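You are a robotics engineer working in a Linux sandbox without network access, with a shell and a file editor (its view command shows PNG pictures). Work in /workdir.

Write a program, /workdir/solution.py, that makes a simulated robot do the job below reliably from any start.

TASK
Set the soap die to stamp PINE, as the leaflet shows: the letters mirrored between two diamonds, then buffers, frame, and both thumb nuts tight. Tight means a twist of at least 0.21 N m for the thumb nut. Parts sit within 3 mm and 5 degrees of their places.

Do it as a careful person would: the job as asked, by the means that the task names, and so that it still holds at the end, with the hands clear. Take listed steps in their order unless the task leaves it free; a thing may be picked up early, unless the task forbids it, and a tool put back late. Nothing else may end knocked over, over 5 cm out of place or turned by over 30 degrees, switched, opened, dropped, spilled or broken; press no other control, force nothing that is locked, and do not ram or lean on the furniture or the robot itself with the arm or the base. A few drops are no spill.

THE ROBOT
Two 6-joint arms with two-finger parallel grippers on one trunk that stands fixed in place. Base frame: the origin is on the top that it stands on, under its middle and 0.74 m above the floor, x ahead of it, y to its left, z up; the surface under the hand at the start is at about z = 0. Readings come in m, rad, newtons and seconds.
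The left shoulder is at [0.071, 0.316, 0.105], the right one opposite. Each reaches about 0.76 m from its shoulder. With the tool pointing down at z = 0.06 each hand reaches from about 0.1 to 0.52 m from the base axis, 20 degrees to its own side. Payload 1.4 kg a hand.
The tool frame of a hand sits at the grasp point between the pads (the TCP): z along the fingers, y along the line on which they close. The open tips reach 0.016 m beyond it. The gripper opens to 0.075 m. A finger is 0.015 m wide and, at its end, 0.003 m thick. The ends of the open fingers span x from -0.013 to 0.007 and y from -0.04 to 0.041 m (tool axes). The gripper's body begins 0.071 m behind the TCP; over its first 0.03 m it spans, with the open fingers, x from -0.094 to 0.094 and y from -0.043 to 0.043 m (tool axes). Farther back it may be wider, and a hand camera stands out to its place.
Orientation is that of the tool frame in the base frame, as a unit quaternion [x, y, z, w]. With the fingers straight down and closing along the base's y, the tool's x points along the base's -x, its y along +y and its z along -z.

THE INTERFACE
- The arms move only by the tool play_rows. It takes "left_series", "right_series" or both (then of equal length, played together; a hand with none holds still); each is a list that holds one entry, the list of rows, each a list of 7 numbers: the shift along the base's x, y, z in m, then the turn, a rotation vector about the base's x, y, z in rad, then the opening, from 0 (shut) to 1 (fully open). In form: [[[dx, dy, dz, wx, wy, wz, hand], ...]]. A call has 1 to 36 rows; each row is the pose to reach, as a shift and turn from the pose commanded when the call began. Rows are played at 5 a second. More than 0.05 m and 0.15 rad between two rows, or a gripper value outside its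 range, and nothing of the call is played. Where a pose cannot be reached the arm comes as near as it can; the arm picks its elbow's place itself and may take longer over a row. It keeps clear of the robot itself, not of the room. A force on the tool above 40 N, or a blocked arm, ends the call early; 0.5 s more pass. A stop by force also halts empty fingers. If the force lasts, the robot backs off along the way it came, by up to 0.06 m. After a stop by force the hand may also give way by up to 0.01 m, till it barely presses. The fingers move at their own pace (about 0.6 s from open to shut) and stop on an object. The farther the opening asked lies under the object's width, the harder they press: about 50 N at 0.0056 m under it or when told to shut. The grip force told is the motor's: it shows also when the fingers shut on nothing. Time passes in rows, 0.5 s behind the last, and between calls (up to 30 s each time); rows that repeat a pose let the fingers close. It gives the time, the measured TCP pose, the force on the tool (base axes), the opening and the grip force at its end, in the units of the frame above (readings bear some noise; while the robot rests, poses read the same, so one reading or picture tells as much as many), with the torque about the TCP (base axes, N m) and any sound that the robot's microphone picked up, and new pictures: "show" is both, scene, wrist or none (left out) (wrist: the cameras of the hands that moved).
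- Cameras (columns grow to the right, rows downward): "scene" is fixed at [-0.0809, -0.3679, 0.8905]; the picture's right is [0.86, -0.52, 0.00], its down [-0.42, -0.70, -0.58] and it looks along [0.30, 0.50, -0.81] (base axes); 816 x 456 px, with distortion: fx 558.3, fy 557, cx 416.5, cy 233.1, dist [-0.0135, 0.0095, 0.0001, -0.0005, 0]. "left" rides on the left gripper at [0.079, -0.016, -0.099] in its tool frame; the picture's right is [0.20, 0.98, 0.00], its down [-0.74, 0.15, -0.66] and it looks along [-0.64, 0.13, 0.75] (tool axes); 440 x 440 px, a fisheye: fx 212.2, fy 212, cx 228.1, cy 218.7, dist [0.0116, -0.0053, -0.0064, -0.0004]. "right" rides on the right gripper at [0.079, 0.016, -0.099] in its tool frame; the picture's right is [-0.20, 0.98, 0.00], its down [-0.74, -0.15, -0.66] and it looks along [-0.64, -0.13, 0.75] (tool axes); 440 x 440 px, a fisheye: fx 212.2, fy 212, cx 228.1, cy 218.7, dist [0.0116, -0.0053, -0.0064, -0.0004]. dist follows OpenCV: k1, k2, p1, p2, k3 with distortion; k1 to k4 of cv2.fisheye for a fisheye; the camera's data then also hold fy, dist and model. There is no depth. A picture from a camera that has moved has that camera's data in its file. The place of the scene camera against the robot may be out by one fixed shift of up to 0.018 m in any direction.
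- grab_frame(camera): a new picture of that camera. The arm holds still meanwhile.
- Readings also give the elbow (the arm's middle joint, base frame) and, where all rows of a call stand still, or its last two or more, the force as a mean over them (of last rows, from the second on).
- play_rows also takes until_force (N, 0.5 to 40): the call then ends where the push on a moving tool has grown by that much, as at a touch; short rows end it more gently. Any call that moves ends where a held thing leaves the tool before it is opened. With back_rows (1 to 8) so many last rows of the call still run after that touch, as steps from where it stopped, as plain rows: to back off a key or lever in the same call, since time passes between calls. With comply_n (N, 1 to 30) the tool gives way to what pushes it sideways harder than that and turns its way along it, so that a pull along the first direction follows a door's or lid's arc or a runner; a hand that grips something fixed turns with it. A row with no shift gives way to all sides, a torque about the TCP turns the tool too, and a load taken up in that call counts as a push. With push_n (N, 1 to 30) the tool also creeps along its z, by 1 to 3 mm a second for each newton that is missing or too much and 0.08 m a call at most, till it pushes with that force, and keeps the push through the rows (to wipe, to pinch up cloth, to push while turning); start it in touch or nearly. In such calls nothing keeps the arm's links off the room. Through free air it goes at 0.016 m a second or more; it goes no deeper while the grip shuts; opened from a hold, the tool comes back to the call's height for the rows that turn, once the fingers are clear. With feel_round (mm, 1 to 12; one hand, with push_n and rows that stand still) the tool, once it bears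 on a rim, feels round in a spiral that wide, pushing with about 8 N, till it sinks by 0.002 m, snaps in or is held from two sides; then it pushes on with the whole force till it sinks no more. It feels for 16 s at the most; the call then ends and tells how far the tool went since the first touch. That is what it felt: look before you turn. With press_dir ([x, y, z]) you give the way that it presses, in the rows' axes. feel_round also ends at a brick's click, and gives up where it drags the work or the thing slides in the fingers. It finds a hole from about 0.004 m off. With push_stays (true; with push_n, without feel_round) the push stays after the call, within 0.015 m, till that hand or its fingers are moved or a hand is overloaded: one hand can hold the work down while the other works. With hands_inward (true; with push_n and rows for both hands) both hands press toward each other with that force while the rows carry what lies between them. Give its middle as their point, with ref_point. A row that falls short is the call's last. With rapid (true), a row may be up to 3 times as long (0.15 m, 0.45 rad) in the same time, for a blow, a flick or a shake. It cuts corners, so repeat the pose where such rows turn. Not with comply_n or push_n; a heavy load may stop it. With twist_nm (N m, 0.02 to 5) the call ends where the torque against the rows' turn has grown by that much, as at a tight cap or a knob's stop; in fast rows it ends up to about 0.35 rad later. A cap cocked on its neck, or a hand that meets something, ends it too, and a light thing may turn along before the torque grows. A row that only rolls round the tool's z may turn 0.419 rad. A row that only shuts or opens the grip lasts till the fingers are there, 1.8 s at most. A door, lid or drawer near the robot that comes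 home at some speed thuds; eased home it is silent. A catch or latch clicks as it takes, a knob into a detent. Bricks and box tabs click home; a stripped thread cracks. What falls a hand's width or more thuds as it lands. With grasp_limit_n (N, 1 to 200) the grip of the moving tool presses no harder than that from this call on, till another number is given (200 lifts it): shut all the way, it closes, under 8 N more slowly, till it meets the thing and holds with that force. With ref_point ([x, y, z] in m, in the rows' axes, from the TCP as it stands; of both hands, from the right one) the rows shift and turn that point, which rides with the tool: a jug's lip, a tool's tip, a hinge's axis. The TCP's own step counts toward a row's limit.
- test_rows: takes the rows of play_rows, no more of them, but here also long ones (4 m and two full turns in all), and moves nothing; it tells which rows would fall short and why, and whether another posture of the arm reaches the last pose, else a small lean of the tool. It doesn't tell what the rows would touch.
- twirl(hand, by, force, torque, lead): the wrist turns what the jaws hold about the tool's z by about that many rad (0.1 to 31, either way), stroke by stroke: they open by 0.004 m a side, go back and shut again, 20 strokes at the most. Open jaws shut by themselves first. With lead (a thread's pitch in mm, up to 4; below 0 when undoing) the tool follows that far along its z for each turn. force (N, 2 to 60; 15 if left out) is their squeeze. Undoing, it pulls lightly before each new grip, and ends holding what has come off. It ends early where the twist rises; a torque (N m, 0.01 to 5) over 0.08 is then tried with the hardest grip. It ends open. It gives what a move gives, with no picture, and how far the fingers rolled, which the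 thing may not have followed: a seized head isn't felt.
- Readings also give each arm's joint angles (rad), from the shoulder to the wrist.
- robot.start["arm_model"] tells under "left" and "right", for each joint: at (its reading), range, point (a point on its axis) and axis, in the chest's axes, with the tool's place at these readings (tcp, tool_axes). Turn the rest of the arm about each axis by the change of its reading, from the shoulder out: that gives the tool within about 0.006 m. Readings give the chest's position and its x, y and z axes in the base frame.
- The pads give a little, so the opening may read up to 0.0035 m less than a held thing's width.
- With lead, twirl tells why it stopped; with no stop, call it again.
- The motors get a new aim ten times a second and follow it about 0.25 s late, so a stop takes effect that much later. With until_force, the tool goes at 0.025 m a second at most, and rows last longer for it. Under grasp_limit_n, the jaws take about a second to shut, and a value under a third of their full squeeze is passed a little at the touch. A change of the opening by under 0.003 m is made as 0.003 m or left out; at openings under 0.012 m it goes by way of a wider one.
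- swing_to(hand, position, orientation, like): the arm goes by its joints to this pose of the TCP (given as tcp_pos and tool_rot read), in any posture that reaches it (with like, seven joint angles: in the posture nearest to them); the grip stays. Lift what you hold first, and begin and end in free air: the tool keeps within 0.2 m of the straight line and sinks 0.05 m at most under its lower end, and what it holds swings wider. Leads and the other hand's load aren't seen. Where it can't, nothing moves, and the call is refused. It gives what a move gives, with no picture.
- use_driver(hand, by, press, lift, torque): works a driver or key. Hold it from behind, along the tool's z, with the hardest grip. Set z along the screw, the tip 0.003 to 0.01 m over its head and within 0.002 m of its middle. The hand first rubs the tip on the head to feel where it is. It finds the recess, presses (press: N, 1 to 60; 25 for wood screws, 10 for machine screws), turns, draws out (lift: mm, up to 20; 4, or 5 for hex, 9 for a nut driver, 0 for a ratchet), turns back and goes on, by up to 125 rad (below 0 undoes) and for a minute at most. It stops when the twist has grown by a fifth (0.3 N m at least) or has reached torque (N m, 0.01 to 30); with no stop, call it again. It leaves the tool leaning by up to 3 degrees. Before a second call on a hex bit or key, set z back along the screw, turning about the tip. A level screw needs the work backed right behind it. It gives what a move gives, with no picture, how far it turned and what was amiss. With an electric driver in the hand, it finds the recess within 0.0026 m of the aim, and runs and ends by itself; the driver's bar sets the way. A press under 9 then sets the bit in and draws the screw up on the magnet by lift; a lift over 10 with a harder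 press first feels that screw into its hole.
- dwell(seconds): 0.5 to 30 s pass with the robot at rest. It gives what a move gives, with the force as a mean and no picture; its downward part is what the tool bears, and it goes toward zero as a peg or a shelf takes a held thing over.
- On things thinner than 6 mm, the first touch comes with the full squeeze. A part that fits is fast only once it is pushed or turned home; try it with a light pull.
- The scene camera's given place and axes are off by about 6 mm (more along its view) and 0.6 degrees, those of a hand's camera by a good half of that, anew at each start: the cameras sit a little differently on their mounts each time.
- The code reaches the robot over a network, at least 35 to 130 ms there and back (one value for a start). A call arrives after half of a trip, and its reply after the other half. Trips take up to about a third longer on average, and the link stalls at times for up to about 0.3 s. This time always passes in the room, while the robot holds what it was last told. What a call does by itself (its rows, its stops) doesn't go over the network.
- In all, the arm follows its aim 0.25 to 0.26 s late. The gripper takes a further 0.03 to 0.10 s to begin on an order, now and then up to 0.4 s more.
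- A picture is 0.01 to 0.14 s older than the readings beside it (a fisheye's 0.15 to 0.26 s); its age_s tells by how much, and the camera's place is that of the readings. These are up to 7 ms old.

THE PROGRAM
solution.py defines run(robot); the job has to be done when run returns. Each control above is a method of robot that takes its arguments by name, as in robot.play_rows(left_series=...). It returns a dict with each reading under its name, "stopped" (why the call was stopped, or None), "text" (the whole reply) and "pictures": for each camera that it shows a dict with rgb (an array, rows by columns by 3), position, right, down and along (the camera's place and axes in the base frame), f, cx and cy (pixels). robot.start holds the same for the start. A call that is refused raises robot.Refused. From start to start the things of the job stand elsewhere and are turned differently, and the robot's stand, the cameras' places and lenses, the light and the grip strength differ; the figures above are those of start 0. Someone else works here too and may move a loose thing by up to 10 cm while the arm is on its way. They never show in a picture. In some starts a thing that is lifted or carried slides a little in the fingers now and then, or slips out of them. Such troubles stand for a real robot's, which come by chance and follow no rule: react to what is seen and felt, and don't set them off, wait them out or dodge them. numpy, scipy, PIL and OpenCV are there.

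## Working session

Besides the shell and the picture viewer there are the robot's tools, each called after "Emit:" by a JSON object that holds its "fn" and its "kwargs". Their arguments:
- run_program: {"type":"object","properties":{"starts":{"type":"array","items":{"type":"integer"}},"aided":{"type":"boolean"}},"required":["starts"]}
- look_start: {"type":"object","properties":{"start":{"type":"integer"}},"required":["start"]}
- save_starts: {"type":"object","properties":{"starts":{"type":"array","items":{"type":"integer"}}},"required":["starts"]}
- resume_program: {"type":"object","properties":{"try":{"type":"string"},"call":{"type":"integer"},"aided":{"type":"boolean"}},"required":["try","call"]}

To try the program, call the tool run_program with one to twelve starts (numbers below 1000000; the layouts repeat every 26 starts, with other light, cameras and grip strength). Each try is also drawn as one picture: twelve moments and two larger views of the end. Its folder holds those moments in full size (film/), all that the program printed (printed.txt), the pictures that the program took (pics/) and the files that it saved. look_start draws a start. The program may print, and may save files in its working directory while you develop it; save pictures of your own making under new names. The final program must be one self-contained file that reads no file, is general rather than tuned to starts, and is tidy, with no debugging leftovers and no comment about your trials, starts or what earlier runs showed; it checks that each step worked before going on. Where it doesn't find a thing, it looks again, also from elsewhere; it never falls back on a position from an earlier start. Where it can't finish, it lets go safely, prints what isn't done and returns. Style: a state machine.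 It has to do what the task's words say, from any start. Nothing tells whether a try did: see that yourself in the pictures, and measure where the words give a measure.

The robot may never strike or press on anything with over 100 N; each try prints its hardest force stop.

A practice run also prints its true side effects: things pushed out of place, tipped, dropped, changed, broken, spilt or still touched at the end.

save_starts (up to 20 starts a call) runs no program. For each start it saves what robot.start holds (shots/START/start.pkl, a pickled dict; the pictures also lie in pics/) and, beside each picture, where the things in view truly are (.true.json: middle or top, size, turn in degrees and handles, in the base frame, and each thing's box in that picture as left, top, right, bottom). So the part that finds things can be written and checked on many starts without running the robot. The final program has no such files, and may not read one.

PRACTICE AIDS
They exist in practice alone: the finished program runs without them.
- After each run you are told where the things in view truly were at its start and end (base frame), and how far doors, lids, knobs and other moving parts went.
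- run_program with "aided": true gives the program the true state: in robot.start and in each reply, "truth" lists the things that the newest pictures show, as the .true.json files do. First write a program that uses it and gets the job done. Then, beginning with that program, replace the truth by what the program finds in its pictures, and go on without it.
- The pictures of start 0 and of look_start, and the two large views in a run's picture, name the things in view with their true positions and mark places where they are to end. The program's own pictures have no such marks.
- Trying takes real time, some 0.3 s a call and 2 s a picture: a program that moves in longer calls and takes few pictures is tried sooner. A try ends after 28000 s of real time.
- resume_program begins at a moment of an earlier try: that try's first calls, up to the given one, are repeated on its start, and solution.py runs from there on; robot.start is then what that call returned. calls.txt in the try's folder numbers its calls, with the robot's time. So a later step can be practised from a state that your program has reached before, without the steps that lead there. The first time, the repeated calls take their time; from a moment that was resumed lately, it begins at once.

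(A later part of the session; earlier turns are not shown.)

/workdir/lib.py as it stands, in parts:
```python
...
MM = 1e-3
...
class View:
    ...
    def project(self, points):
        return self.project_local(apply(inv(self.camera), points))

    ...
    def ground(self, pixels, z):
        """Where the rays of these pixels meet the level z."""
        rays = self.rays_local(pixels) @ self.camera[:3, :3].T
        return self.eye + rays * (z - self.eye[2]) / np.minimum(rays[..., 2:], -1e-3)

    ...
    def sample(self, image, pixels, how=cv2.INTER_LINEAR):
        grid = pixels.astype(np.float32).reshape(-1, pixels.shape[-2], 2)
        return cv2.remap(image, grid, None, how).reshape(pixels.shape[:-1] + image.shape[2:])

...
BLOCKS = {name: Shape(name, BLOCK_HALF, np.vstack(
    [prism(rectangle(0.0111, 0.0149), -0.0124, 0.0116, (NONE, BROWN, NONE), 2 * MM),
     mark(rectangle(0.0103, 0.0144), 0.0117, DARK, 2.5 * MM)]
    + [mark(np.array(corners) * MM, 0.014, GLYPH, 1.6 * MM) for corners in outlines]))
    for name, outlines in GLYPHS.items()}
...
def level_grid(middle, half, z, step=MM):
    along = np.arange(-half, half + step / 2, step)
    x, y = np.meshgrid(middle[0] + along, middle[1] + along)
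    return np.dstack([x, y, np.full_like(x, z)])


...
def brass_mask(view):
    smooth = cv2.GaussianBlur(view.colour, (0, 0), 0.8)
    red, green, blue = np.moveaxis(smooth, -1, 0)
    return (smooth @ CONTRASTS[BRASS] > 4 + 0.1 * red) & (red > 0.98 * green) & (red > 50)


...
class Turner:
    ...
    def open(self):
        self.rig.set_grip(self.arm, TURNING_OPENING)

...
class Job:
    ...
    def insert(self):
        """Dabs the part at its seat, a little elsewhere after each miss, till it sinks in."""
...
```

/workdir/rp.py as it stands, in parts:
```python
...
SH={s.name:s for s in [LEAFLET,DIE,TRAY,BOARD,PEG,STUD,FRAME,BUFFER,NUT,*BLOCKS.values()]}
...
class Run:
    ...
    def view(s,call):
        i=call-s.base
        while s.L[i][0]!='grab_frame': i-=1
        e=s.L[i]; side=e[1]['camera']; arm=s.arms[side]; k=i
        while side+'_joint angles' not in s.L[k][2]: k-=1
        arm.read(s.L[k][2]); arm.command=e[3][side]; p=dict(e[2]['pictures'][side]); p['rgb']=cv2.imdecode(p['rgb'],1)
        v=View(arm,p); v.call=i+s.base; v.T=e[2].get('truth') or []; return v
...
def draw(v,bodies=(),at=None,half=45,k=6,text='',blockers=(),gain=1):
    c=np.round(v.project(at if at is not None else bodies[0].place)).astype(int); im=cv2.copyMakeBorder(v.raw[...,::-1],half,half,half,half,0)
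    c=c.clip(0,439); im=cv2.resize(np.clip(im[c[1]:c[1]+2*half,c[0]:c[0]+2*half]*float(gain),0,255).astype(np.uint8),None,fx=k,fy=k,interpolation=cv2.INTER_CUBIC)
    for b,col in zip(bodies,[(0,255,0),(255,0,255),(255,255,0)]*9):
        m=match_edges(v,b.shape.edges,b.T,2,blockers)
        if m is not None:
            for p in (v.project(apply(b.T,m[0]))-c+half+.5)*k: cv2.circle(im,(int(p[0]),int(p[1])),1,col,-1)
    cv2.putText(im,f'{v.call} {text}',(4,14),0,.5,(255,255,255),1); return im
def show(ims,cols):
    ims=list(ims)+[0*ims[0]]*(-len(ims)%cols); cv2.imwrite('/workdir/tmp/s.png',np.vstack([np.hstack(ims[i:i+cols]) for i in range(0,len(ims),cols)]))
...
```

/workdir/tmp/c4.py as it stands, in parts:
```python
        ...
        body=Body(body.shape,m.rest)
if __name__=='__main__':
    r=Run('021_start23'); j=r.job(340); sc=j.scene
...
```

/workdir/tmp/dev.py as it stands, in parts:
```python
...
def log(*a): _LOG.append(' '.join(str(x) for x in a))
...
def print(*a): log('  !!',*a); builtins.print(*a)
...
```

```bash
cd /workdir && sed -n 300,600p src/90_job.py; cat exp/common.py exp/dev.py exp/e21.py rp.py build.py mk.sh
```

```text
        move, shape = self.move, self.part.shape
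        view = self.sight_part(1.5, (4, 2, 2))
        self.lose_part()
        self.rig.set_grip(move.arm, 0, grasp_limit_n=GRIP_FORCE.get(shape, HARDEST_GRIP))
        # The fingers centre the part and square it to their faces; along them it stays as it was seen.
        slack = step_to(inv(move.hold), inv(view.tool) @ self.part.T) * [1, 0, 1, 0, 1, 0]
        carried = Carried(move.arm, shape, move.width, moved(inv(move.hold), slack))
        if not carried.present:
            move.arm.barred.append(view.tool)
            raise Setback('the fingers have missed the part')
        self.carried = carried
        self.rig.lift(move.arm, carried.hull)
        return self.carry

    # ---- bringing it to its place

    def sight_carried(self):
        view = self.rig.look(self.carried.arm)
        self.carried.sight(view, self.scene.obstacles())
        return view

    def carry(self):
        move, carried = self.move, self.carried
        self.sight_carried()
        above = shifted(move.goal, (self.step.rim if move.final else 0) * Z) @ inv(carried.T)
        self.rig.go(move.arm, climb(move.arm, posture(move.arm, above), carried.hull)[-1], carried.hull)
        return self.aim if move.final else self.lay_down

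    def lay_down(self):
        """Sets the part on the table, to take it up again in a better way."""
        move, carried, view = self.move, self.carried, self.sight_carried()
        reach = carried.shape.half[:2] + 0.02
        around = apply(upright(move.goal, 0), np.c_[reach * np.mgrid[-1:1:15j, -1:1:15j].reshape(2, -1).T, np.zeros(225)])
        self.taken = np.mean(view.sees(around, [carried.body]) & ~shows_table(view, around))
        if self.taken > 0.25:
            self.scene.clutter.append(Body(carried.shape, move.goal))
            raise Setback('the spot on the table is not free')
        low = posture(move.arm, shifted(move.goal, 0.005 * Z) @ inv(carried.T))
        self.rig.follow({move.arm: climb(move.arm, low, carried.hull)[::-1]}, 0.012)
        self.rig.straight(move.arm, shifted(move.goal, -(LAYING_GAP + 2 * MM) * Z) @ inv(carried.T), 0.004)
        laid = self.release()
        self.step.relays += 1
        self.clue, self.examined = shifted(move.rest, (laid.place - move.goal[:3, 3]) * [1, 1, 0]), True
        self.scene.note(Body(laid.shape, self.clue, sure=lean(laid.T) < 5 * DEG))
        if self.step.relays > MOST_RELAYS:
            raise Setback('the part is not to be had in a good grip')
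        return self.recover if self.quitting else self.locate

    def release(self):
        carried, body = self.carried, self.carried.body
        self.carried, self.clue = None, body.T
        self.rig.set_grip(carried.arm, carried.width + RELEASE_SPARE)
        self.rig.lift(carried.arm)
        return body

    def sight_seat(self):
        """Finds the tool's pose that puts the held part on its seat, from a view that has both."""
        die = self.scene.die_in(self.sight_carried(), [self.carried.body])
        self.target = die @ inv(self.scene.die.T) @ self.move.goal @ inv(self.carried.T)
        posture(self.move.arm, self.target)

    def aim(self):
        arm = self.move.arm
        self.sight_seat()
        for _ in range(3):
            self.rig.settle(arm, shifted(self.target, (self.step.rim + 0.006) * Z), tries=1, speed=0.012)
            self.sight_seat()
            miss = step_to(arm.tool, self.target)
            if np.linalg.norm(miss[:2]) < 2.5 * MM and np.linalg.norm(miss[3:]) < 2 * DEG:
                break
        return self.feel_height

    def dab(self, aim, above):
        """Lowers the part from a height till it bears on something. Returns how far it is off the aim."""
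        rig, arm, rim = self.rig, self.move.arm, self.step.rim
        rig.settle(arm, shifted(aim, (rim + above) * Z))
        rig.straight(arm, shifted(aim, (rim - DAB_DEPTH) * Z), 0.003)
        self.note_dab(step_to(self.target, arm.tool))
        return step_to(aim, arm.tool)

    def feel_height(self):
        """Touches the part down beside its seat, which tells its height better than a picture does, and
        how the tool drifts on its way down."""
        arm = self.move.arm
        aside = 0.007 * self.target[:3, 1] if self.step.shape.round else 0.01 * self.scene.die.T[:3, 1]
        off = self.dab(shifted(self.target, aside), 0.006)
        stayed_aside = np.linalg.norm(off[:2]) < 4 * MM
        self.drift = 0.7 * off * SIDEWAYS * stayed_aside
        self.felt = off[2] - self.step.rim + TOUCH_GIVE
        if stayed_aside:
            self.carried.hangs_lower(self.felt)
        self.rig.straight(arm, shifted(arm.tool, 0.005 * Z))
        self.sight_seat()
        return self.insert

    def insert(self):
        """Dabs the part at its seat, a little elsewhere after each miss, till it sinks in."""
        arm, rim = self.move.arm, self.step.rim
        search = Search(self.step.shape, self.move.goal[:3, :3])
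        for dab in range(MOST_DABS):
            aim = moved(self.target, search.best() - self.drift)
            off = self.dab(aim, 2.5 * MM)
            if CAUGHT_DEPTH < rim - off[2] < SUNK_DEPTH:
                self.rig.straight(arm, shifted(aim, (rim - 1.7 * DAB_DEPTH) * Z), 0.003)
                self.note_dab(step_to(self.target, arm.tool))
            if rim - step_to(aim, arm.tool)[2] > SUNK_DEPTH:
                return self.start_thread if self.step.shape is NUT else self.press_home
            self.drift = (self.drift + off * SIDEWAYS) / 2
            search.missed(step_to(self.target, arm.tool))
            self.rig.straight(arm, shifted(arm.tool, 3.5 * MM * Z))
            if dab % 2 == 1:
                self.sight_seat()
        raise Setback('the part does not go in')

    def press_home(self):
        """Presses the part down to its seat, jiggling it where it catches on the way."""
        arm = self.move.arm
        home = shifted(self.target, step_to(self.target, arm.tool)[:3] * [0.7, 0.7, 0] - 4 * MM * Z)
        for jiggle in (1.5 * MM, 2.5 * MM, 3.5 * MM, 0):
            self.rig.straight(arm, home, 0.005)
            height = step_to(self.target, arm.tool)[2]
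            self.note_dab(step_to(self.target, arm.tool))
            if height < 3.5 * MM:
                self.release()
                return self.check
            ring = np.c_[circle(jiggle, corners=8), np.full(8, height)]
            self.rig.follow({arm: arm.solve(np.array([shifted(home, offset) for offset in ring]))[0]}, 0.002)
        raise Setback('the part does not go home')

    def start_thread(self):
        """Turns the nut back on its stud as far as the arm goes, and then forward under a light push."""
        arm, stud = self.move.arm, (self.target @ self.carried.T)[:3, 3]
        self.carried, self.clue = None, self.carried.body.T
        turner = Turner(self.rig, arm, stud, shifted(self.target, THREAD_LENGTH * Z))
        if turner.first - 15 * DEG < turner.roll < turner.last + 15 * DEG:
            with contextlib.suppress(Stopped):
                turner.roll_to(turner.first, 0.003)
                turner.roll_to(turner.last, 0.006, twist_nm=0.4)
        turner.open()
        self.rig.lift(arm)
        return self.check

    # ---- checking

    def is_seated(self, step, view):
        """Whether a view shows a step's part on its seat."""
        scene = self.scene
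        others = [scene.die] + scene.studs + [body for body in scene.seated if body is not step.body]
        die = scene.die_in(view, [Body(step.shape, step.seat(scene.die.T))])
        guess = shifted(step.seat(die), (THREAD_LENGTH / 2 if step.shape is NUT and not step.tight else 0) * Z)
        prior = spread((1, 1, 4), 2) if step.shape is NUT else spread((2, 2, 1), (1.5, 1.5, 3))
        found = self.last = fit(step.shape, guess, [view], prior, others, (6, 4, 2, 2))
        self.off = step_to(step.seat(die), found.T)
        return found.good(0.45, 14) and step.takes(found.T, die)

    def confirm(self, step, arm):
        """Looks at a step's seat from where the arm is, and if that is not enough from two more sides."""
        place = step.seat(self.scene.die.T)[:3, 3]
        return (self.is_seated(step, self.rig.look(arm))
                or any(self.is_seated(step, self.look_at(place, 0.11, roll)) for roll in (-50, 50)))

    def check(self):
        if not self.confirm(self.step, self.move.arm):
            raise Setback('the part is not on its seat')
        return self.accept

    def accept(self):
        self.scene.forget(self.part)
        self.step.body = Body(self.step.shape, self.step.seat(self.scene.die.T))
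        self.scene.seated.append(self.step.body)
        self.clue, self.examined = None, False
        for arm in self.rig.arms:
            arm.barred.clear()
        return self.choose

    # ---- tightening

    def reach_nut(self):
        rig, stud = self.rig, self.step.body.place
        arm = min(rig.arms, key=lambda arm: abs(arm.radius(stud) - 0.26))
        arm.grip = TURNING_OPENING
        rig.go(arm, viewpoint(arm, stud, 0.09))
        stud = self.step.seat(self.scene.die_in(rig.look(arm)))[:3, 3]
        turner = self.turner = Turner(rig, arm, stud, hand_down((*stud[:2], TURNING_HEIGHT), arm.azimuth(stud)))
        if turner.last - turner.first < 40 * DEG:
            raise Setback('there is no room to turn the nut')
        turner.roll, self.turns = turner.first, 0
        rig.go(arm, posture(arm, turner.tools(turner.roll)))
        return self.tighten if self.step.tight else self.run_down

    def run_down(self):
        """One stroke: the fingers take the nut and turn it bit by bit, till the twist rises or the arm is at its end."""
        turner = self.turner
        self.turns += (turner.last - turner.first) / (2 * np.pi)
        if self.turns > MOST_TURNS:
            self.step.tries += 3
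            raise Setback('the nut does not get tight')
        turner.open()
        turner.roll_to(turner.first)
        turner.shut()
        while turner.roll < turner.last:
            if turner.nudge(16 * DEG, 2 * MM) > SEATING_TWIST:
                return self.tighten
        return self.run_down

    def tighten(self):
        """Turns the nut on in small steps till the twist, beyond that of the idle wrist, is enough."""
        turner = self.turner
        turner.open()
        turner.roll_to(max(turner.first, turner.roll - 75 * DEG))
        idle = self.idle = np.mean([turner.nudge(2 * DEG) for _ in range(5)][1:])
        turner.shut()
        self.twists = []
        while turner.roll < turner.last and len(self.twists) < 20:
            self.twists.append(turner.nudge(2 * DEG if not self.twists or self.twists[-1] < TIGHT_TWIST else 0.5 * DEG) - idle)
            if len(self.twists) > 1 and min(self.twists[-2:]) > TIGHT_TWIST:
                turner.open()
                self.rig.lift(turner.arm)
                self.step.tight = True
                return self.check_nut
        return self.run_down

    def check_nut(self):
        if not self.confirm(self.step, self.turner.arm):
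            self.step.tight = False
            self.step.tries += 3
            raise Setback('the nut is not down on the frame')
        self.to_tighten.pop(0)
        return self.choose

    # ---- after a setback, and at the end

    def recover(self):
        """Gets the hands up, puts down what they hold, and goes on from there."""
        rig, carried = self.rig, self.carried
        if carried and carried.present:
            rig.lift(carried.arm, carried.hull)
            self.move = self.allowed_move(lambda: plan_put_down(self.scene, carried))
            if not self.move:
                raise Setback('there is no place to put the part down')
            return self.carry
        if carried:
            self.carried, self.clue = None, carried.body.T
        for arm in rig.arms:
            if arm.grip == 0:
                rig.set_grip(arm, arm.opening + 0.012)
            if lowest(arm, arm.q, HAND_HULL) < TRAVEL_HEIGHT - 0.005:
                rig.lift(arm)
        return self.finish if self.quitting else self.choose if self.ready else self.survey

    def let_go(self):
        """The last resort: a held part is lowered on to whatever lies under it and left there."""
        if self.carried:
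            arm, body = self.carried.arm, self.carried.body
            with contextlib.suppress(Stopped):
                self.rig.straight(arm, shifted(arm.tool, resting(body.shape, body.T)[:3, 3] - body.place), 0.004, until_force=8)
            self.release()
        return self.report

    def finish(self):
        self.rig.park(self.rig.arms)
        return self.report

    def report(self):
        left = [step.name for step in self.steps if not step.body]
        left += [f'tightening the {step.name}' for step in self.steps[-2:] if not step.tight]
        print('Not done: ' + ', '.join(left) + '.' if left else 'The die is set, and both thumb nuts are tight.')


def run(robot):
    Job(robot).run()
import pickle, traceback, builtins, time
np.set_printoptions(linewidth=220, suppress=True, precision=1)
_LOG=[]
def log(*a): _LOG.append(' '.join(str(x) for x in a))
def S(step): return (np.asarray(step)*[1e3,1e3,1e3,1/DEG,1/DEG,1/DEG]).round(1)
class Rec:
    """wraps the robot, logs every call"""
    def __init__(s, robot):
        s.robot=robot; s.Refused=robot.Refused; s.start=robot.start; s.log=[('start',{},s.pack(robot.start),None)]; s.rig=None; s.tag=None; s.truth=None; s.pics=0
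    def pack(s,r):
        r={k:v for k,v in r.items() if k!='text'}; r['pictures']={k:{**p,'rgb':cv2.imencode('.png',p['rgb'])[1]} for k,p in (r.get('pictures') or {}).items() if k!='scene'}; return r
    def __getattr__(s,name):
        def f(**k):
            r=getattr(s.robot,name)(**k); s.truth=r.get('truth') or s.truth; s.pics+=name=='grab_frame'
            s.log.append((name,{a:b for a,b in k.items() if 'series' not in a},s.pack(r),{'tag':s.tag,**({a.side:a.command.copy() for a in s.rig.arms} if s.rig else {})})); return r
        return f
    def save(s): pickle.dump(s.log,open('log.pkl','wb')); open('log.txt','w').write('\n'.join(_LOG)+'\n')
def truth_of(rec,key,near=None):
    T=[t for t in rec.truth or [] if key in t['name']]
    if near is not None and T: T=[min(T,key=lambda t:np.linalg.norm(np.array(t['centre'])-near))]
    return [((np.array(t['centre'])*1e3).astype(int).tolist(),t['yaw'],t['tilt']) for t in T]
def key_of(shape): return {'frame':'die frame','buffer':'buffer','thumb nut':'nut','diamond':'diamond'}.get(shape.name,'letter '+shape.name.lower())
RESUME=None; SNAP=('choose',)
SHAPES={s.name:s for s in [LEAFLET,DIE,TRAY,BOARD,PEG,STUD,FRAME,BUFFER,NUT,*BLOCKS.values()]}
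class Pk(pickle.Pickler):
    def persistent_id(s,o):
        if isinstance(o,Shape): return ('shape',o.name)
        if isinstance(o,Rec): return ('rec',0)
        if isinstance(o,type) and globals().get(o.__name__) is o and o.__module__==Rec.__module__: return ('class',o.__name__)
def thaw(path,rec,scope):
    class U(pickle.Unpickler):
        def persistent_load(s,k): return SHAPES[k[1]] if k[0]=='shape' else rec if k[0]=='rec' else scope[k[1]]
    return U(open(path,'rb')).load()
def freeze(job,name,n):
    for v in job.scene.views: v.forget_pixels()
    Pk(open(f'state_{n}.pkl','wb')).dump((job,name,n))
def drive(cls,robot):
    rec=Rec(robot); t0=time.time(); rec.base=0
    if RESUME: job,name,rec.base=thaw(RESUME,rec,globals()); state=getattr(job,name)
    else: job=cls(rec); state=job.survey
    rec.rig=job.rig; job.rec=rec; rec.log[0][1]['base']=rec.base
    try:
        while state:
            rec.tag=state.__name__; nxt=job.advance(state) if hasattr(job,'advance') else state(); job.after(state.__name__,nxt and nxt.__name__); state=nxt
            if state and state.__name__ in SNAP: freeze(job,state.__name__,rec.n)
    except Exception:
        log(traceback.format_exc()[-900:]); builtins.print('CRASH')
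    finally:
        log('real %.0f s, cpu %.0f s'%(time.time()-t0,time.process_time()),'pics',rec.pics); rec.save()
Rec.n=property(lambda s:len(s.log)-1+s.base)
def F(f): return f"{f.support:.2f}/{f.count}"
def V(v): return str((np.asarray(v)*1e3).round().astype(int).tolist()).replace(' ','')
def S(step): return ' '.join('%.1f'%x for x in np.asarray(step)*[1e3,1e3,1e3,1/DEG,1/DEG,1/DEG])
def print(*a): log('  !!',*a); builtins.print(*a)
def rel_truth(s,c):
    t=truth_of(s.rec,key_of(c.shape),c.body.place)
    return 'tz %.0f tilt %s'%(t[0][0][2]-c.body.place[2]*1e3,t[0][2]) if t else ''
class Dev(Job):
    def after(s,name,nxt=None):
        m=s.move; x=''
        if nxt in('recover','report') and name not in('finish',): name+=' FAILED'; x=(F(s.last)+' off '+S(s.off)) if hasattr(s,'off') else ''
        if name in('choose','locate','carry','run_down','insert','press_home','accept','survey','learn_arms'): return
        if name=='feel_height': x='%.1f'%(s.felt*1e3)+' drift '+S(s.drift)
        if name=='examine': x=f"{V(s.last.T[:3,3])} lean {lean(s.last.T)/DEG:.0f} {F(s.last)} {truth_of(s.rec,key_of(s.step.shape),s.last.T[:3,3])}"
        if name=='search': x=[V(b.place) for b in s.candidates()]
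        if name=='plan': x=f"{m.arm.side} {'final' if m.final else 'RELAY'} cost {m.cost:.1f} lean {np.arctan2(-m.hold[0,2],-m.hold[2,2])/DEG:.0f} x {m.hold[0,3]*1e3:.0f} {V(m.start[:3,3])}->{V(m.goal[:3,3])} j6 {m.arm.solve(m.start@m.hold)[0][5]/DEG:.0f} {m.arm.solve(m.goal@m.hold)[0][5]/DEG:.0f}"
        if name=='reach': x=f"{S(step_to(s.part.T@m.hold,m.arm.tool))} {F(s.last)} moved {S(step_to(m.start,s.part.T))}"
        if name=='grasp': x=f"held {S(step_to(inv(m.hold),s.carried.T))} {F(s.last)} open {m.arm.opening} F {s.rig.reply[m.arm.side+'_grasp_force']}"
        if name=='aim': x=f"miss {S(step_to(s.target,m.arm.tool))}"
        if name=='lay_down': x=f"taken {s.taken:.2f} {truth_of(s.rec,key_of(s.step.shape),s.clue[:3,3])}"
        if name in('check','check_nut'): x=f"{F(s.last)} off {S(s.off)} {truth_of(s.rec,key_of(s.step.shape),s.step.seat(s.scene.die.T)[:3,3])}"
        if name=='reach_nut': x=f"{s.turner.arm.side} {s.turner.first/DEG:.0f}..{s.turner.last/DEG:.0f} r {s.turner.arm.radius(s.step.body.place):.3f}"
        if name=='tighten': x=f"turns {s.turns:.1f} idle {s.idle:.2f} {np.round(s.twists,2).tolist()}"
        if name=='take_stock': x=' '.join(b.shape.name[:3]+V(b.place) for b in [s.scene.die]+s.scene.loose)
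        log(s.rec.n,'%.0fs'%s.rig.reply['time_s'],s.step.name[:9],name,x)
    def note_dab(s,off): log('   dab',S(off),'rim',round(s.step.rim*1e3),'Fz',s.rig.reply[s.move.arm.side+'_ft_force'][2])
    def sight_carried(s):
        v=Job.sight_carried(s); c=s.carried; a,b=c.fits; ref=inv(s.move.hold)
        log('     held',s.rec.n,S(step_to(ref,c.T)),F(a),'| slid',S(step_to(ref,inv(v.tool)@b.T)),F(b),'px %.1f'%c.shift,'ADOPTED' if c.shift>2 else '',rel_truth(s,c))
        return v
class Exp(Dev): pass
def run(robot): drive(Exp,robot)
class Exp(Dev):
    """drops parts on purpose, for pictures of how they come to lie"""
    def take_stock(s):
        nxt=Dev.take_stock(s); s.rng=np.random.default_rng(int(abs(s.scene.marks[TRAY].place[0])*1e5)); s.drops=[]
        s.steps=s.steps[:6]+[Step(n,BLOCKS[n],0,.012,.02) for n in 'LTH']+s.steps[6:7]+s.steps[9:11]; s.to_tighten=[]
        return nxt
    def carry(s):
        arm=s.carried.arm; k=s.steps.index(s.step); rng=s.rng; sc=s.scene
        free=sc.free_places(BUFFER)[:,:3,3]; free=free[(np.abs(arm.radius(free)-.28)<.08)&(np.abs(arm.azimuth(free))<1.2)&(np.abs(free[:,1])<.62)]
        spot=free[rng.integers(len(free))] if k in(0,1,2,3,9,10,11) else sc.die.place+np.r_[rng.normal(0,(.012,.04)),0] if k in(4,5) else sc.marks[TRAY].place+np.r_[rng.normal(0,.04,2),0]
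        for _ in range(30):
            q,ok=arm.solve(polar_pose(arm,arm.azimuth(spot),arm.radius(spot),.1,rng.uniform(0,55)*DEG,rng.uniform(-80,80)*DEG),EASY_ELBOW_BEND)
            if ok and s.rig.allows(arm,route(arm,q,s.carried.hull)): s.rig.go(arm,q,s.carried.hull); break
        s.rig.set_grip(arm,.075); s.rig.robot.dwell(seconds=1); at=s.carried.body.place; s.carried=None
        s.look_at(sc.before_leaflet(at),.17,0)
        ts=[t for t in s.rec.truth if key_of(s.step.shape) in t['name']]
        if ts:
            t=min(ts,key=lambda t:np.linalg.norm(np.array(t['centre'])-at)); p=np.array(t['centre']); calls=[s.rec.n]
            for h,roll in ((.13,-60),(.13,60),(.088,-45),(.088,45)):
                s.look_at(sc.before_leaflet(p+np.r_[rng.normal(0,.02 if h>.1 else .004,2),0]),h,roll); calls.append(s.rec.n)
            log('DROP',s.step.shape.name.replace(' ','_'),V(at),V(p),t['tilt'],t['yaw'],str(calls).replace(' ',''))
            sc.clutter.append(Body(s.step.shape,flat(*p)))
        s.step.body=Body(s.step.shape,flat(1,1,0)); s.clue=None; s.examined=False
        return s.choose
"""Run(name): replay of a dev run. .view(call), .truth(call,key,near), .job(call); draw(view,bodies)"""
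import pickle,glob,re,cv2,numpy as np,lib
from lib import *
np.set_printoptions(linewidth=200,suppress=True,precision=1)
SH={s.name:s for s in [LEAFLET,DIE,TRAY,BOARD,PEG,STUD,FRAME,BUFFER,NUT,*BLOCKS.values()]}
def S(step): return ' '.join('%.1f'%x for x in np.asarray(step)*[1e3,1e3,1e3,1/DEG,1/DEG,1/DEG])
def F(f): return f"{f.support:.2f}/{f.count}"
class U(pickle.Unpickler):
    def persistent_load(s,k): return SH[k[1]] if k[0]=='shape' else None if k[0]=='rec' else getattr(lib,k[1],lib.Job)
class Run:
    def __init__(s,name):
        s.dir=glob.glob('/workdir/runs/'+name)[0]; s.L=pickle.load(open(s.dir+'/log.pkl','rb')); s.base=s.L[0][1].get('base',0)
        s.snaps=sorted(int(re.findall(r'state_(\d+)',f)[0]) for f in glob.glob(s.dir+'/state_*.pkl')); s.j=s.job(0); s.arms={a.side:a for a in s.j.rig.arms}
    def job(s,call):
        n=max([k for k in s.snaps if k<=call] or s.snaps[:1]); return U(open(f'{s.dir}/state_{n}.pkl','rb')).load()[0]
    def pics(s,tags=None): return [i+s.base for i,e in enumerate(s.L) if e[0]=='grab_frame' and (not tags or e[3]['tag'] in tags)]
    def tag(s,call): return s.L[call-s.base][3]['tag']
    def view(s,call):
        i=call-s.base
        while s.L[i][0]!='grab_frame': i-=1
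        e=s.L[i]; side=e[1]['camera']; arm=s.arms[side]; k=i
        while side+'_joint angles' not in s.L[k][2]: k-=1
        arm.read(s.L[k][2]); arm.command=e[3][side]; p=dict(e[2]['pictures'][side]); p['rgb']=cv2.imdecode(p['rgb'],1)
        v=View(arm,p); v.call=i+s.base; v.T=e[2].get('truth') or []; return v
def truth(v,key,near):
    T=[t for t in v.T if key in t['name']]
    return min(T,key=lambda t:np.linalg.norm(np.array(t['centre'])-near)) if T else None
def key_of(shape): return {'frame':'die frame','buffer':'buffer','thumb nut':'nut','diamond':'diamond'}.get(shape.name,'letter '+shape.name.lower())
def draw(v,bodies=(),at=None,half=45,k=6,text='',blockers=(),gain=1):
    c=np.round(v.project(at if at is not None else bodies[0].place)).astype(int); im=cv2.copyMakeBorder(v.raw[...,::-1],half,half,half,half,0)
    c=c.clip(0,439); im=cv2.resize(np.clip(im[c[1]:c[1]+2*half,c[0]:c[0]+2*half]*float(gain),0,255).astype(np.uint8),None,fx=k,fy=k,interpolation=cv2.INTER_CUBIC)
    for b,col in zip(bodies,[(0,255,0),(255,0,255),(255,255,0)]*9):
        m=match_edges(v,b.shape.edges,b.T,2,blockers)
        if m is not None:
            for p in (v.project(apply(b.T,m[0]))-c+half+.5)*k: cv2.circle(im,(int(p[0]),int(p[1])),1,col,-1)
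    cv2.putText(im,f'{v.call} {text}',(4,14),0,.5,(255,255,255),1); return im
def show(ims,cols):
    ims=list(ims)+[0*ims[0]]*(-len(ims)%cols); cv2.imwrite('/workdir/tmp/s.png',np.vstack([np.hstack(ims[i:i+cols]) for i in range(0,len(ims),cols)]))
def upgraded(name):
    """Run whose calibration is solved anew with the present error model"""
    r=Run(name)
    for a in r.j.rig.arms:
        if len(a.errors)!=len(ERROR_MEAN): a.home,a.home_load=a.chain(HOME)[0][:3,3],a.load(HOME); a.errors=ERROR_MEAN.copy()
    r.j.scene.calibrate(8); return r
"""python3 build.py [devfile]: src/*.py -> lib.py; solution.py = lib (+ devfile)"""
import glob,sys
s=''.join(open(f).read() for f in sorted(glob.glob('/workdir/src/*.py')))
open('/workdir/lib.py','w').write(s)
if len(sys.argv)>1:
    open('/workdir/solution.py','w').write(s+('' if sys.argv[1]=='final' else '\n\n'+open(sys.argv[1]).read()))
#!/bin/bash
cd /workdir; cat exp/common.py "$@" > tmp/dev.py; python3 build.py tmp/dev.py; python3 -m py_compile solution.py
```

```bash
cd /workdir && python3 build.py && cat > tmp/drops.py <<'EOF'
import re,glob,numpy as np
from rp import *
def drops():
    out=[]
    for f in sorted(glob.glob('/workdir/runs/026_start*/log.txt')):
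        name=f.split('/')[-2]
        for l in open(f):
            if l.startswith('DROP'):
                _,sh,at,p,tilt,yaw,calls=l.split()
                out.append(dict(run=name,shape=SH[sh.replace('_',' ')],at=np.array(eval(at))*1e-3,p=np.array(eval(p))*1e-3,tilt=float(tilt),yaw=float(yaw),calls=eval(calls)))
    return out
_R={}
def run(n):
    if n not in _R: _R[n]=Run(n)
    return _R[n]
if __name__=='__main__':
    ims=[]
    D=[d for d in drops() if d['shape'] in BLOCKS.values() and d['tilt']>20 and d['p'][2]>0]
    for d in D[:10]:
        r=run(d['run'])
        for c in (d['calls'][0],d['calls'][3],d['calls'][4]):
            ims.append(draw(r.view(c),at=d['p'],half=40,k=3,text=f"{d['shape'].name} z{d['p'][2]*1e3:.0f}"))
    show(ims,6)
EOF
./py tmp/drops.py
```

```text
(no output)
```

View /workdir/tmp/s.png

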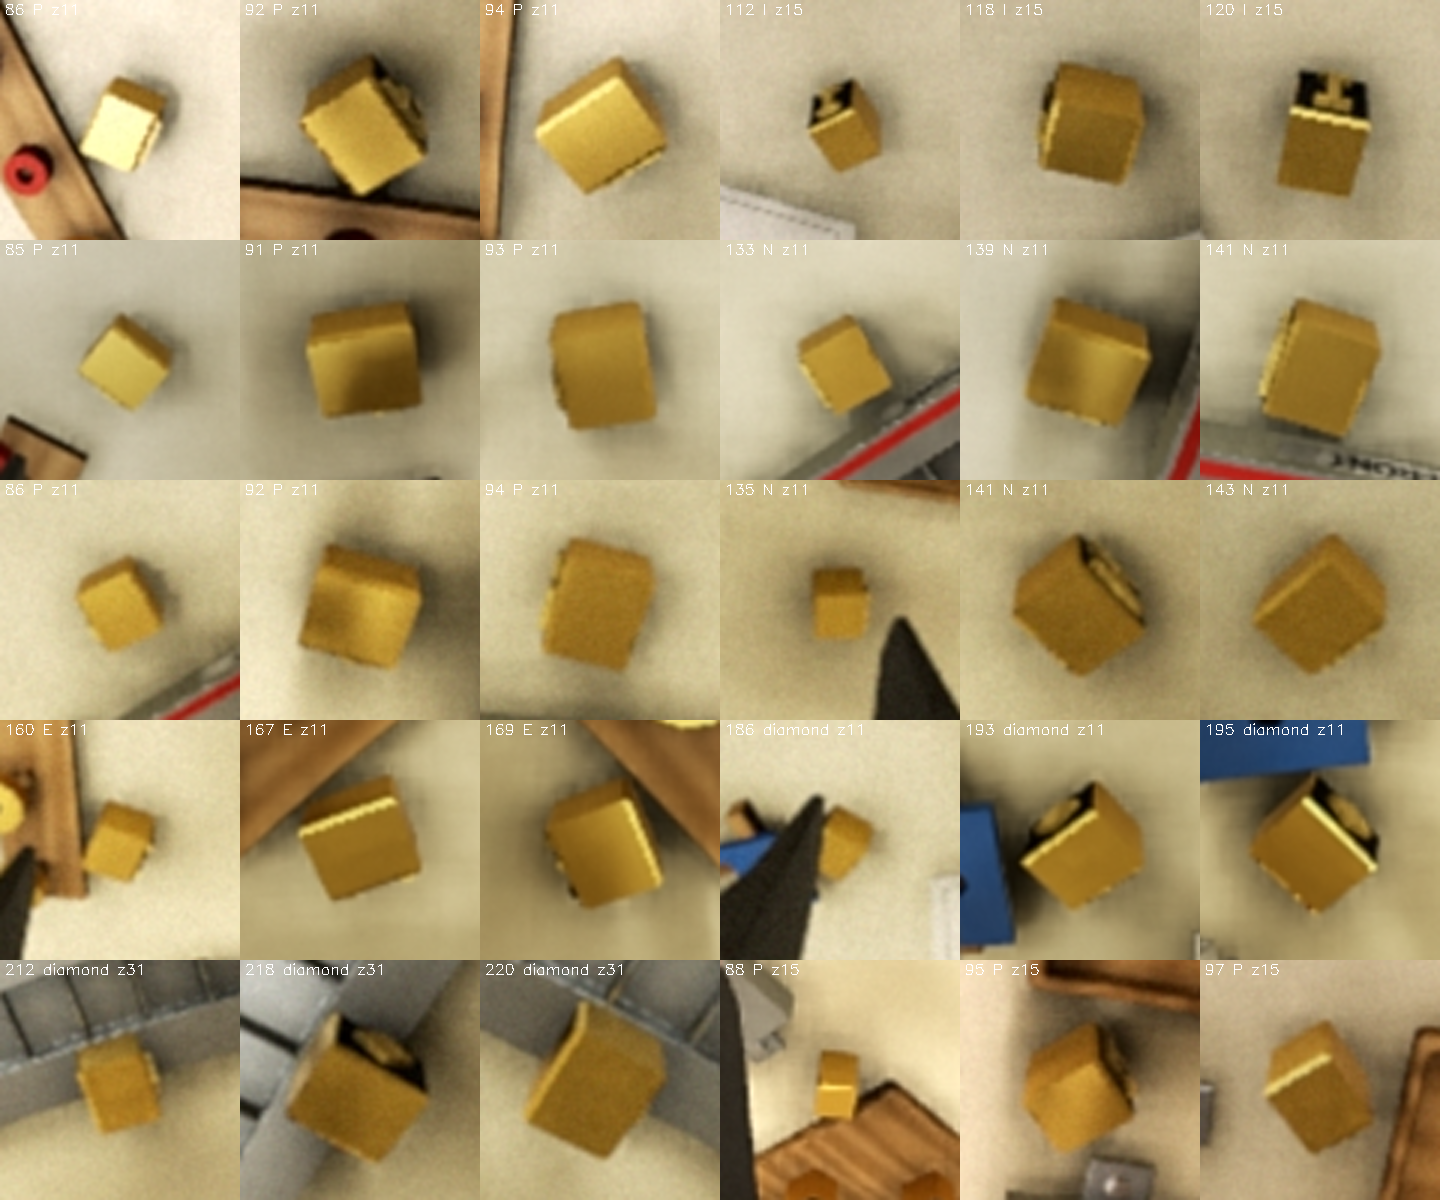

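```bash
cd /workdir && cat > tmp/d2.py <<'EOF'
import sys; sys.path.insert(0,'/workdir/tmp')
from drops import *
D=[d for d in drops() if d['shape'] in BLOCKS.values() and d['tilt']>10 and 0<d['p'][2]<.05]
ims=[]
def gold(v):
    r,g,b=np.moveaxis(cv2.GaussianBlur(v.colour,(0,0),.8),-1,0)
    return np.clip((1-b/(g+1))*255,0,255)
for d in D[10:]:
    if not (d['p'][2]>.018 or d['tilt']>100): continue
    r=run(d['run'])
    for c in (d['calls'][0],d['calls'][3],d['calls'][4]):
        v=r.view(c); v.colour
        ims.append(draw(v,at=d['p'],half=50,k=2,text=f"{d['shape'].name} z{d['p'][2]*1e3:.0f} t{d['tilt']:.0f}"))
        raw=v.raw; v.raw=np.dstack([brass_mask(v)*255,(gold(v)>170)*200,gold(v)*0]).astype(np.uint8)
        ims.append(draw(v,at=d['p'],half=50,k=2))
show(ims,6)
EOF
./py tmp/d2.py
```

```text
(no output)
```

View /workdir/tmp/s.png

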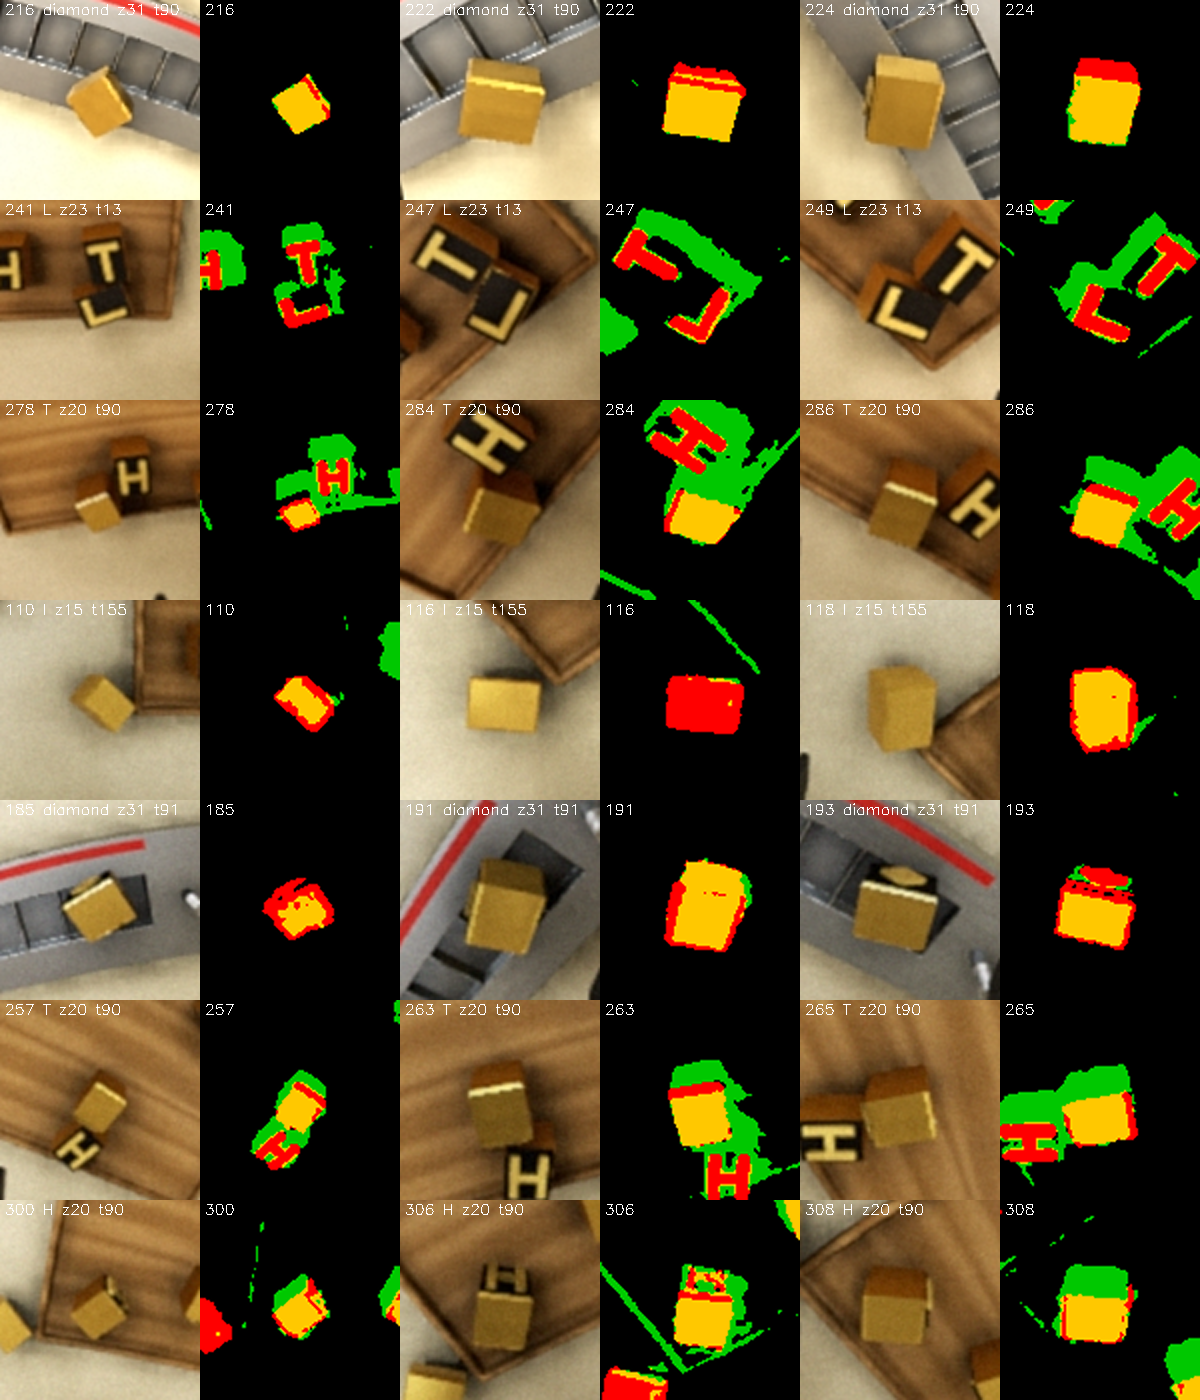

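```bash
cd /workdir && cat > tmp/d3.py <<'EOF'
import sys,time; sys.path.insert(0,'/workdir/tmp')
from drops import *
import lib
def solid_places(view, middle, half):
    grid = level_grid(middle, half, 0.028, 2 * MM)
    brass = view.sample(brass_mask(view).astype(np.uint8) & view.clear, view.project(grid), cv2.INTER_NEAREST)
    depth = cv2.GaussianBlur(cv2.distanceTransform(np.pad(brass, 1), cv2.DIST_L2, 5)[1:-1, 1:-1], (0, 0), 1)
    return grid[(depth > 3.4) & (depth == cv2.dilate(depth, np.ones((9, 9))))], depth
D=[d for d in drops() if d['shape'] in BLOCKS.values() and d['tilt']>30 and 0<d['p'][2]<.05]
for d in D:
    r=run(d['run']); s=''
    for c in d['calls']:
        v=r.view(c); P,depth=solid_places(v,v.ground(v.centre+(0,-25),.03),.16)
        e=np.linalg.norm((P-d['p'])[:,:2],axis=1) if len(P) else np.array([1.])
        # false ones: not near any toppled block or nut
        bad=[p for p in P if not any(np.linalg.norm((p-t['centre'])[:2])<.03 and (t['tilt']>30 or 'nut' in t['name']) for t in v.T)]
        near=[min(v.T,key=lambda t:np.linalg.norm((p-t['centre'])[:2]))['name'][-9:] for p in bad]
        s+=f" | {e.min()*1e3:3.0f} n{len(P)} {near or ''}"
    print(d['run'][-2:],d['shape'].name[:3],int(d['p'][2]*1e3),s)
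EOF
./py tmp/d3.py
```

```text
27 P 11  |   2 n2  |   4 n2  |   8 n2  |   6 n1  |   3 n1 
27 I 15  |   3 n2 ['ype block'] |   4 n1  |   2 n2 ['ype block'] |   6 n1  |   2 n1 
30 P 11  |   5 n1  |   4 n1  |   1 n1  |   8 n2  |   3 n1 
30 N 11  |   3 n2  |   4 n2 ['ype block'] |   3 n1  |   6 n3 ['ype block'] |   4 n2 
35 P 11  |   4 n2  |   3 n2  |   7 n1  |   4 n1  |   7 n1 
35 N 11  |  13 n1  |   6 n1  |   4 n1  |   6 n1  |   7 n1 
35 E 11  |   6 n3  |   6 n1  |   5 n2  |   7 n1  |   7 n2 
35 dia 11  |  22 n1  |   7 n1  |   4 n2  |   7 n1  |   4 n2 
35 dia 31  |   4 n1  |   6 n4 ['ype block', 'ype block'] |   3 n2  |  10 n3 ['ype block'] |   1 n2 ['ype block']
44 P 15  |   5 n1  |   1 n1  |   2 n3 ['ype block', 'ype block'] |   3 n1  |   1 n2 ['ype block']
44 I 11  |   5 n1  |   6 n1  |   3 n1  |   6 n1  |   5 n1 
44 dia 31  |   5 n2  |   3 n1  |   6 n1  |   3 n1  |   4 n1 
44 T 20  |   5 n1  |   4 n1  |   6 n1  |   5 n1  |   5 n1 
50 P 11  |  14 n2  |   3 n3  |   6 n1  |   4 n3  |   7 n1 
50 I 15  |   6 n1  |   5 n1  |   1 n2 ['ype block'] |   5 n1  |   2 n1 
50 N 15  |   3 n2  |   2 n4  |   2 n2  |   3 n4  |   2 n2 
50 E 15  |   7 n3  |   2 n4  |   3 n2  |   2 n3  |   4 n3 
50 dia 31  |   7 n1  |   7 n1  |   9 n2  |   7 n1  |  11 n1 
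50 dia 15  |   4 n1  |   6 n2  |   6 n2  |   7 n2  |   2 n2 
50 T 20  |   2 n2  |   1 n2  |   6 n2  |   3 n1  |   5 n2 
50 H 20  |   5 n3  |   4 n3  |   5 n3  |   7 n3  |   7 n2 
```

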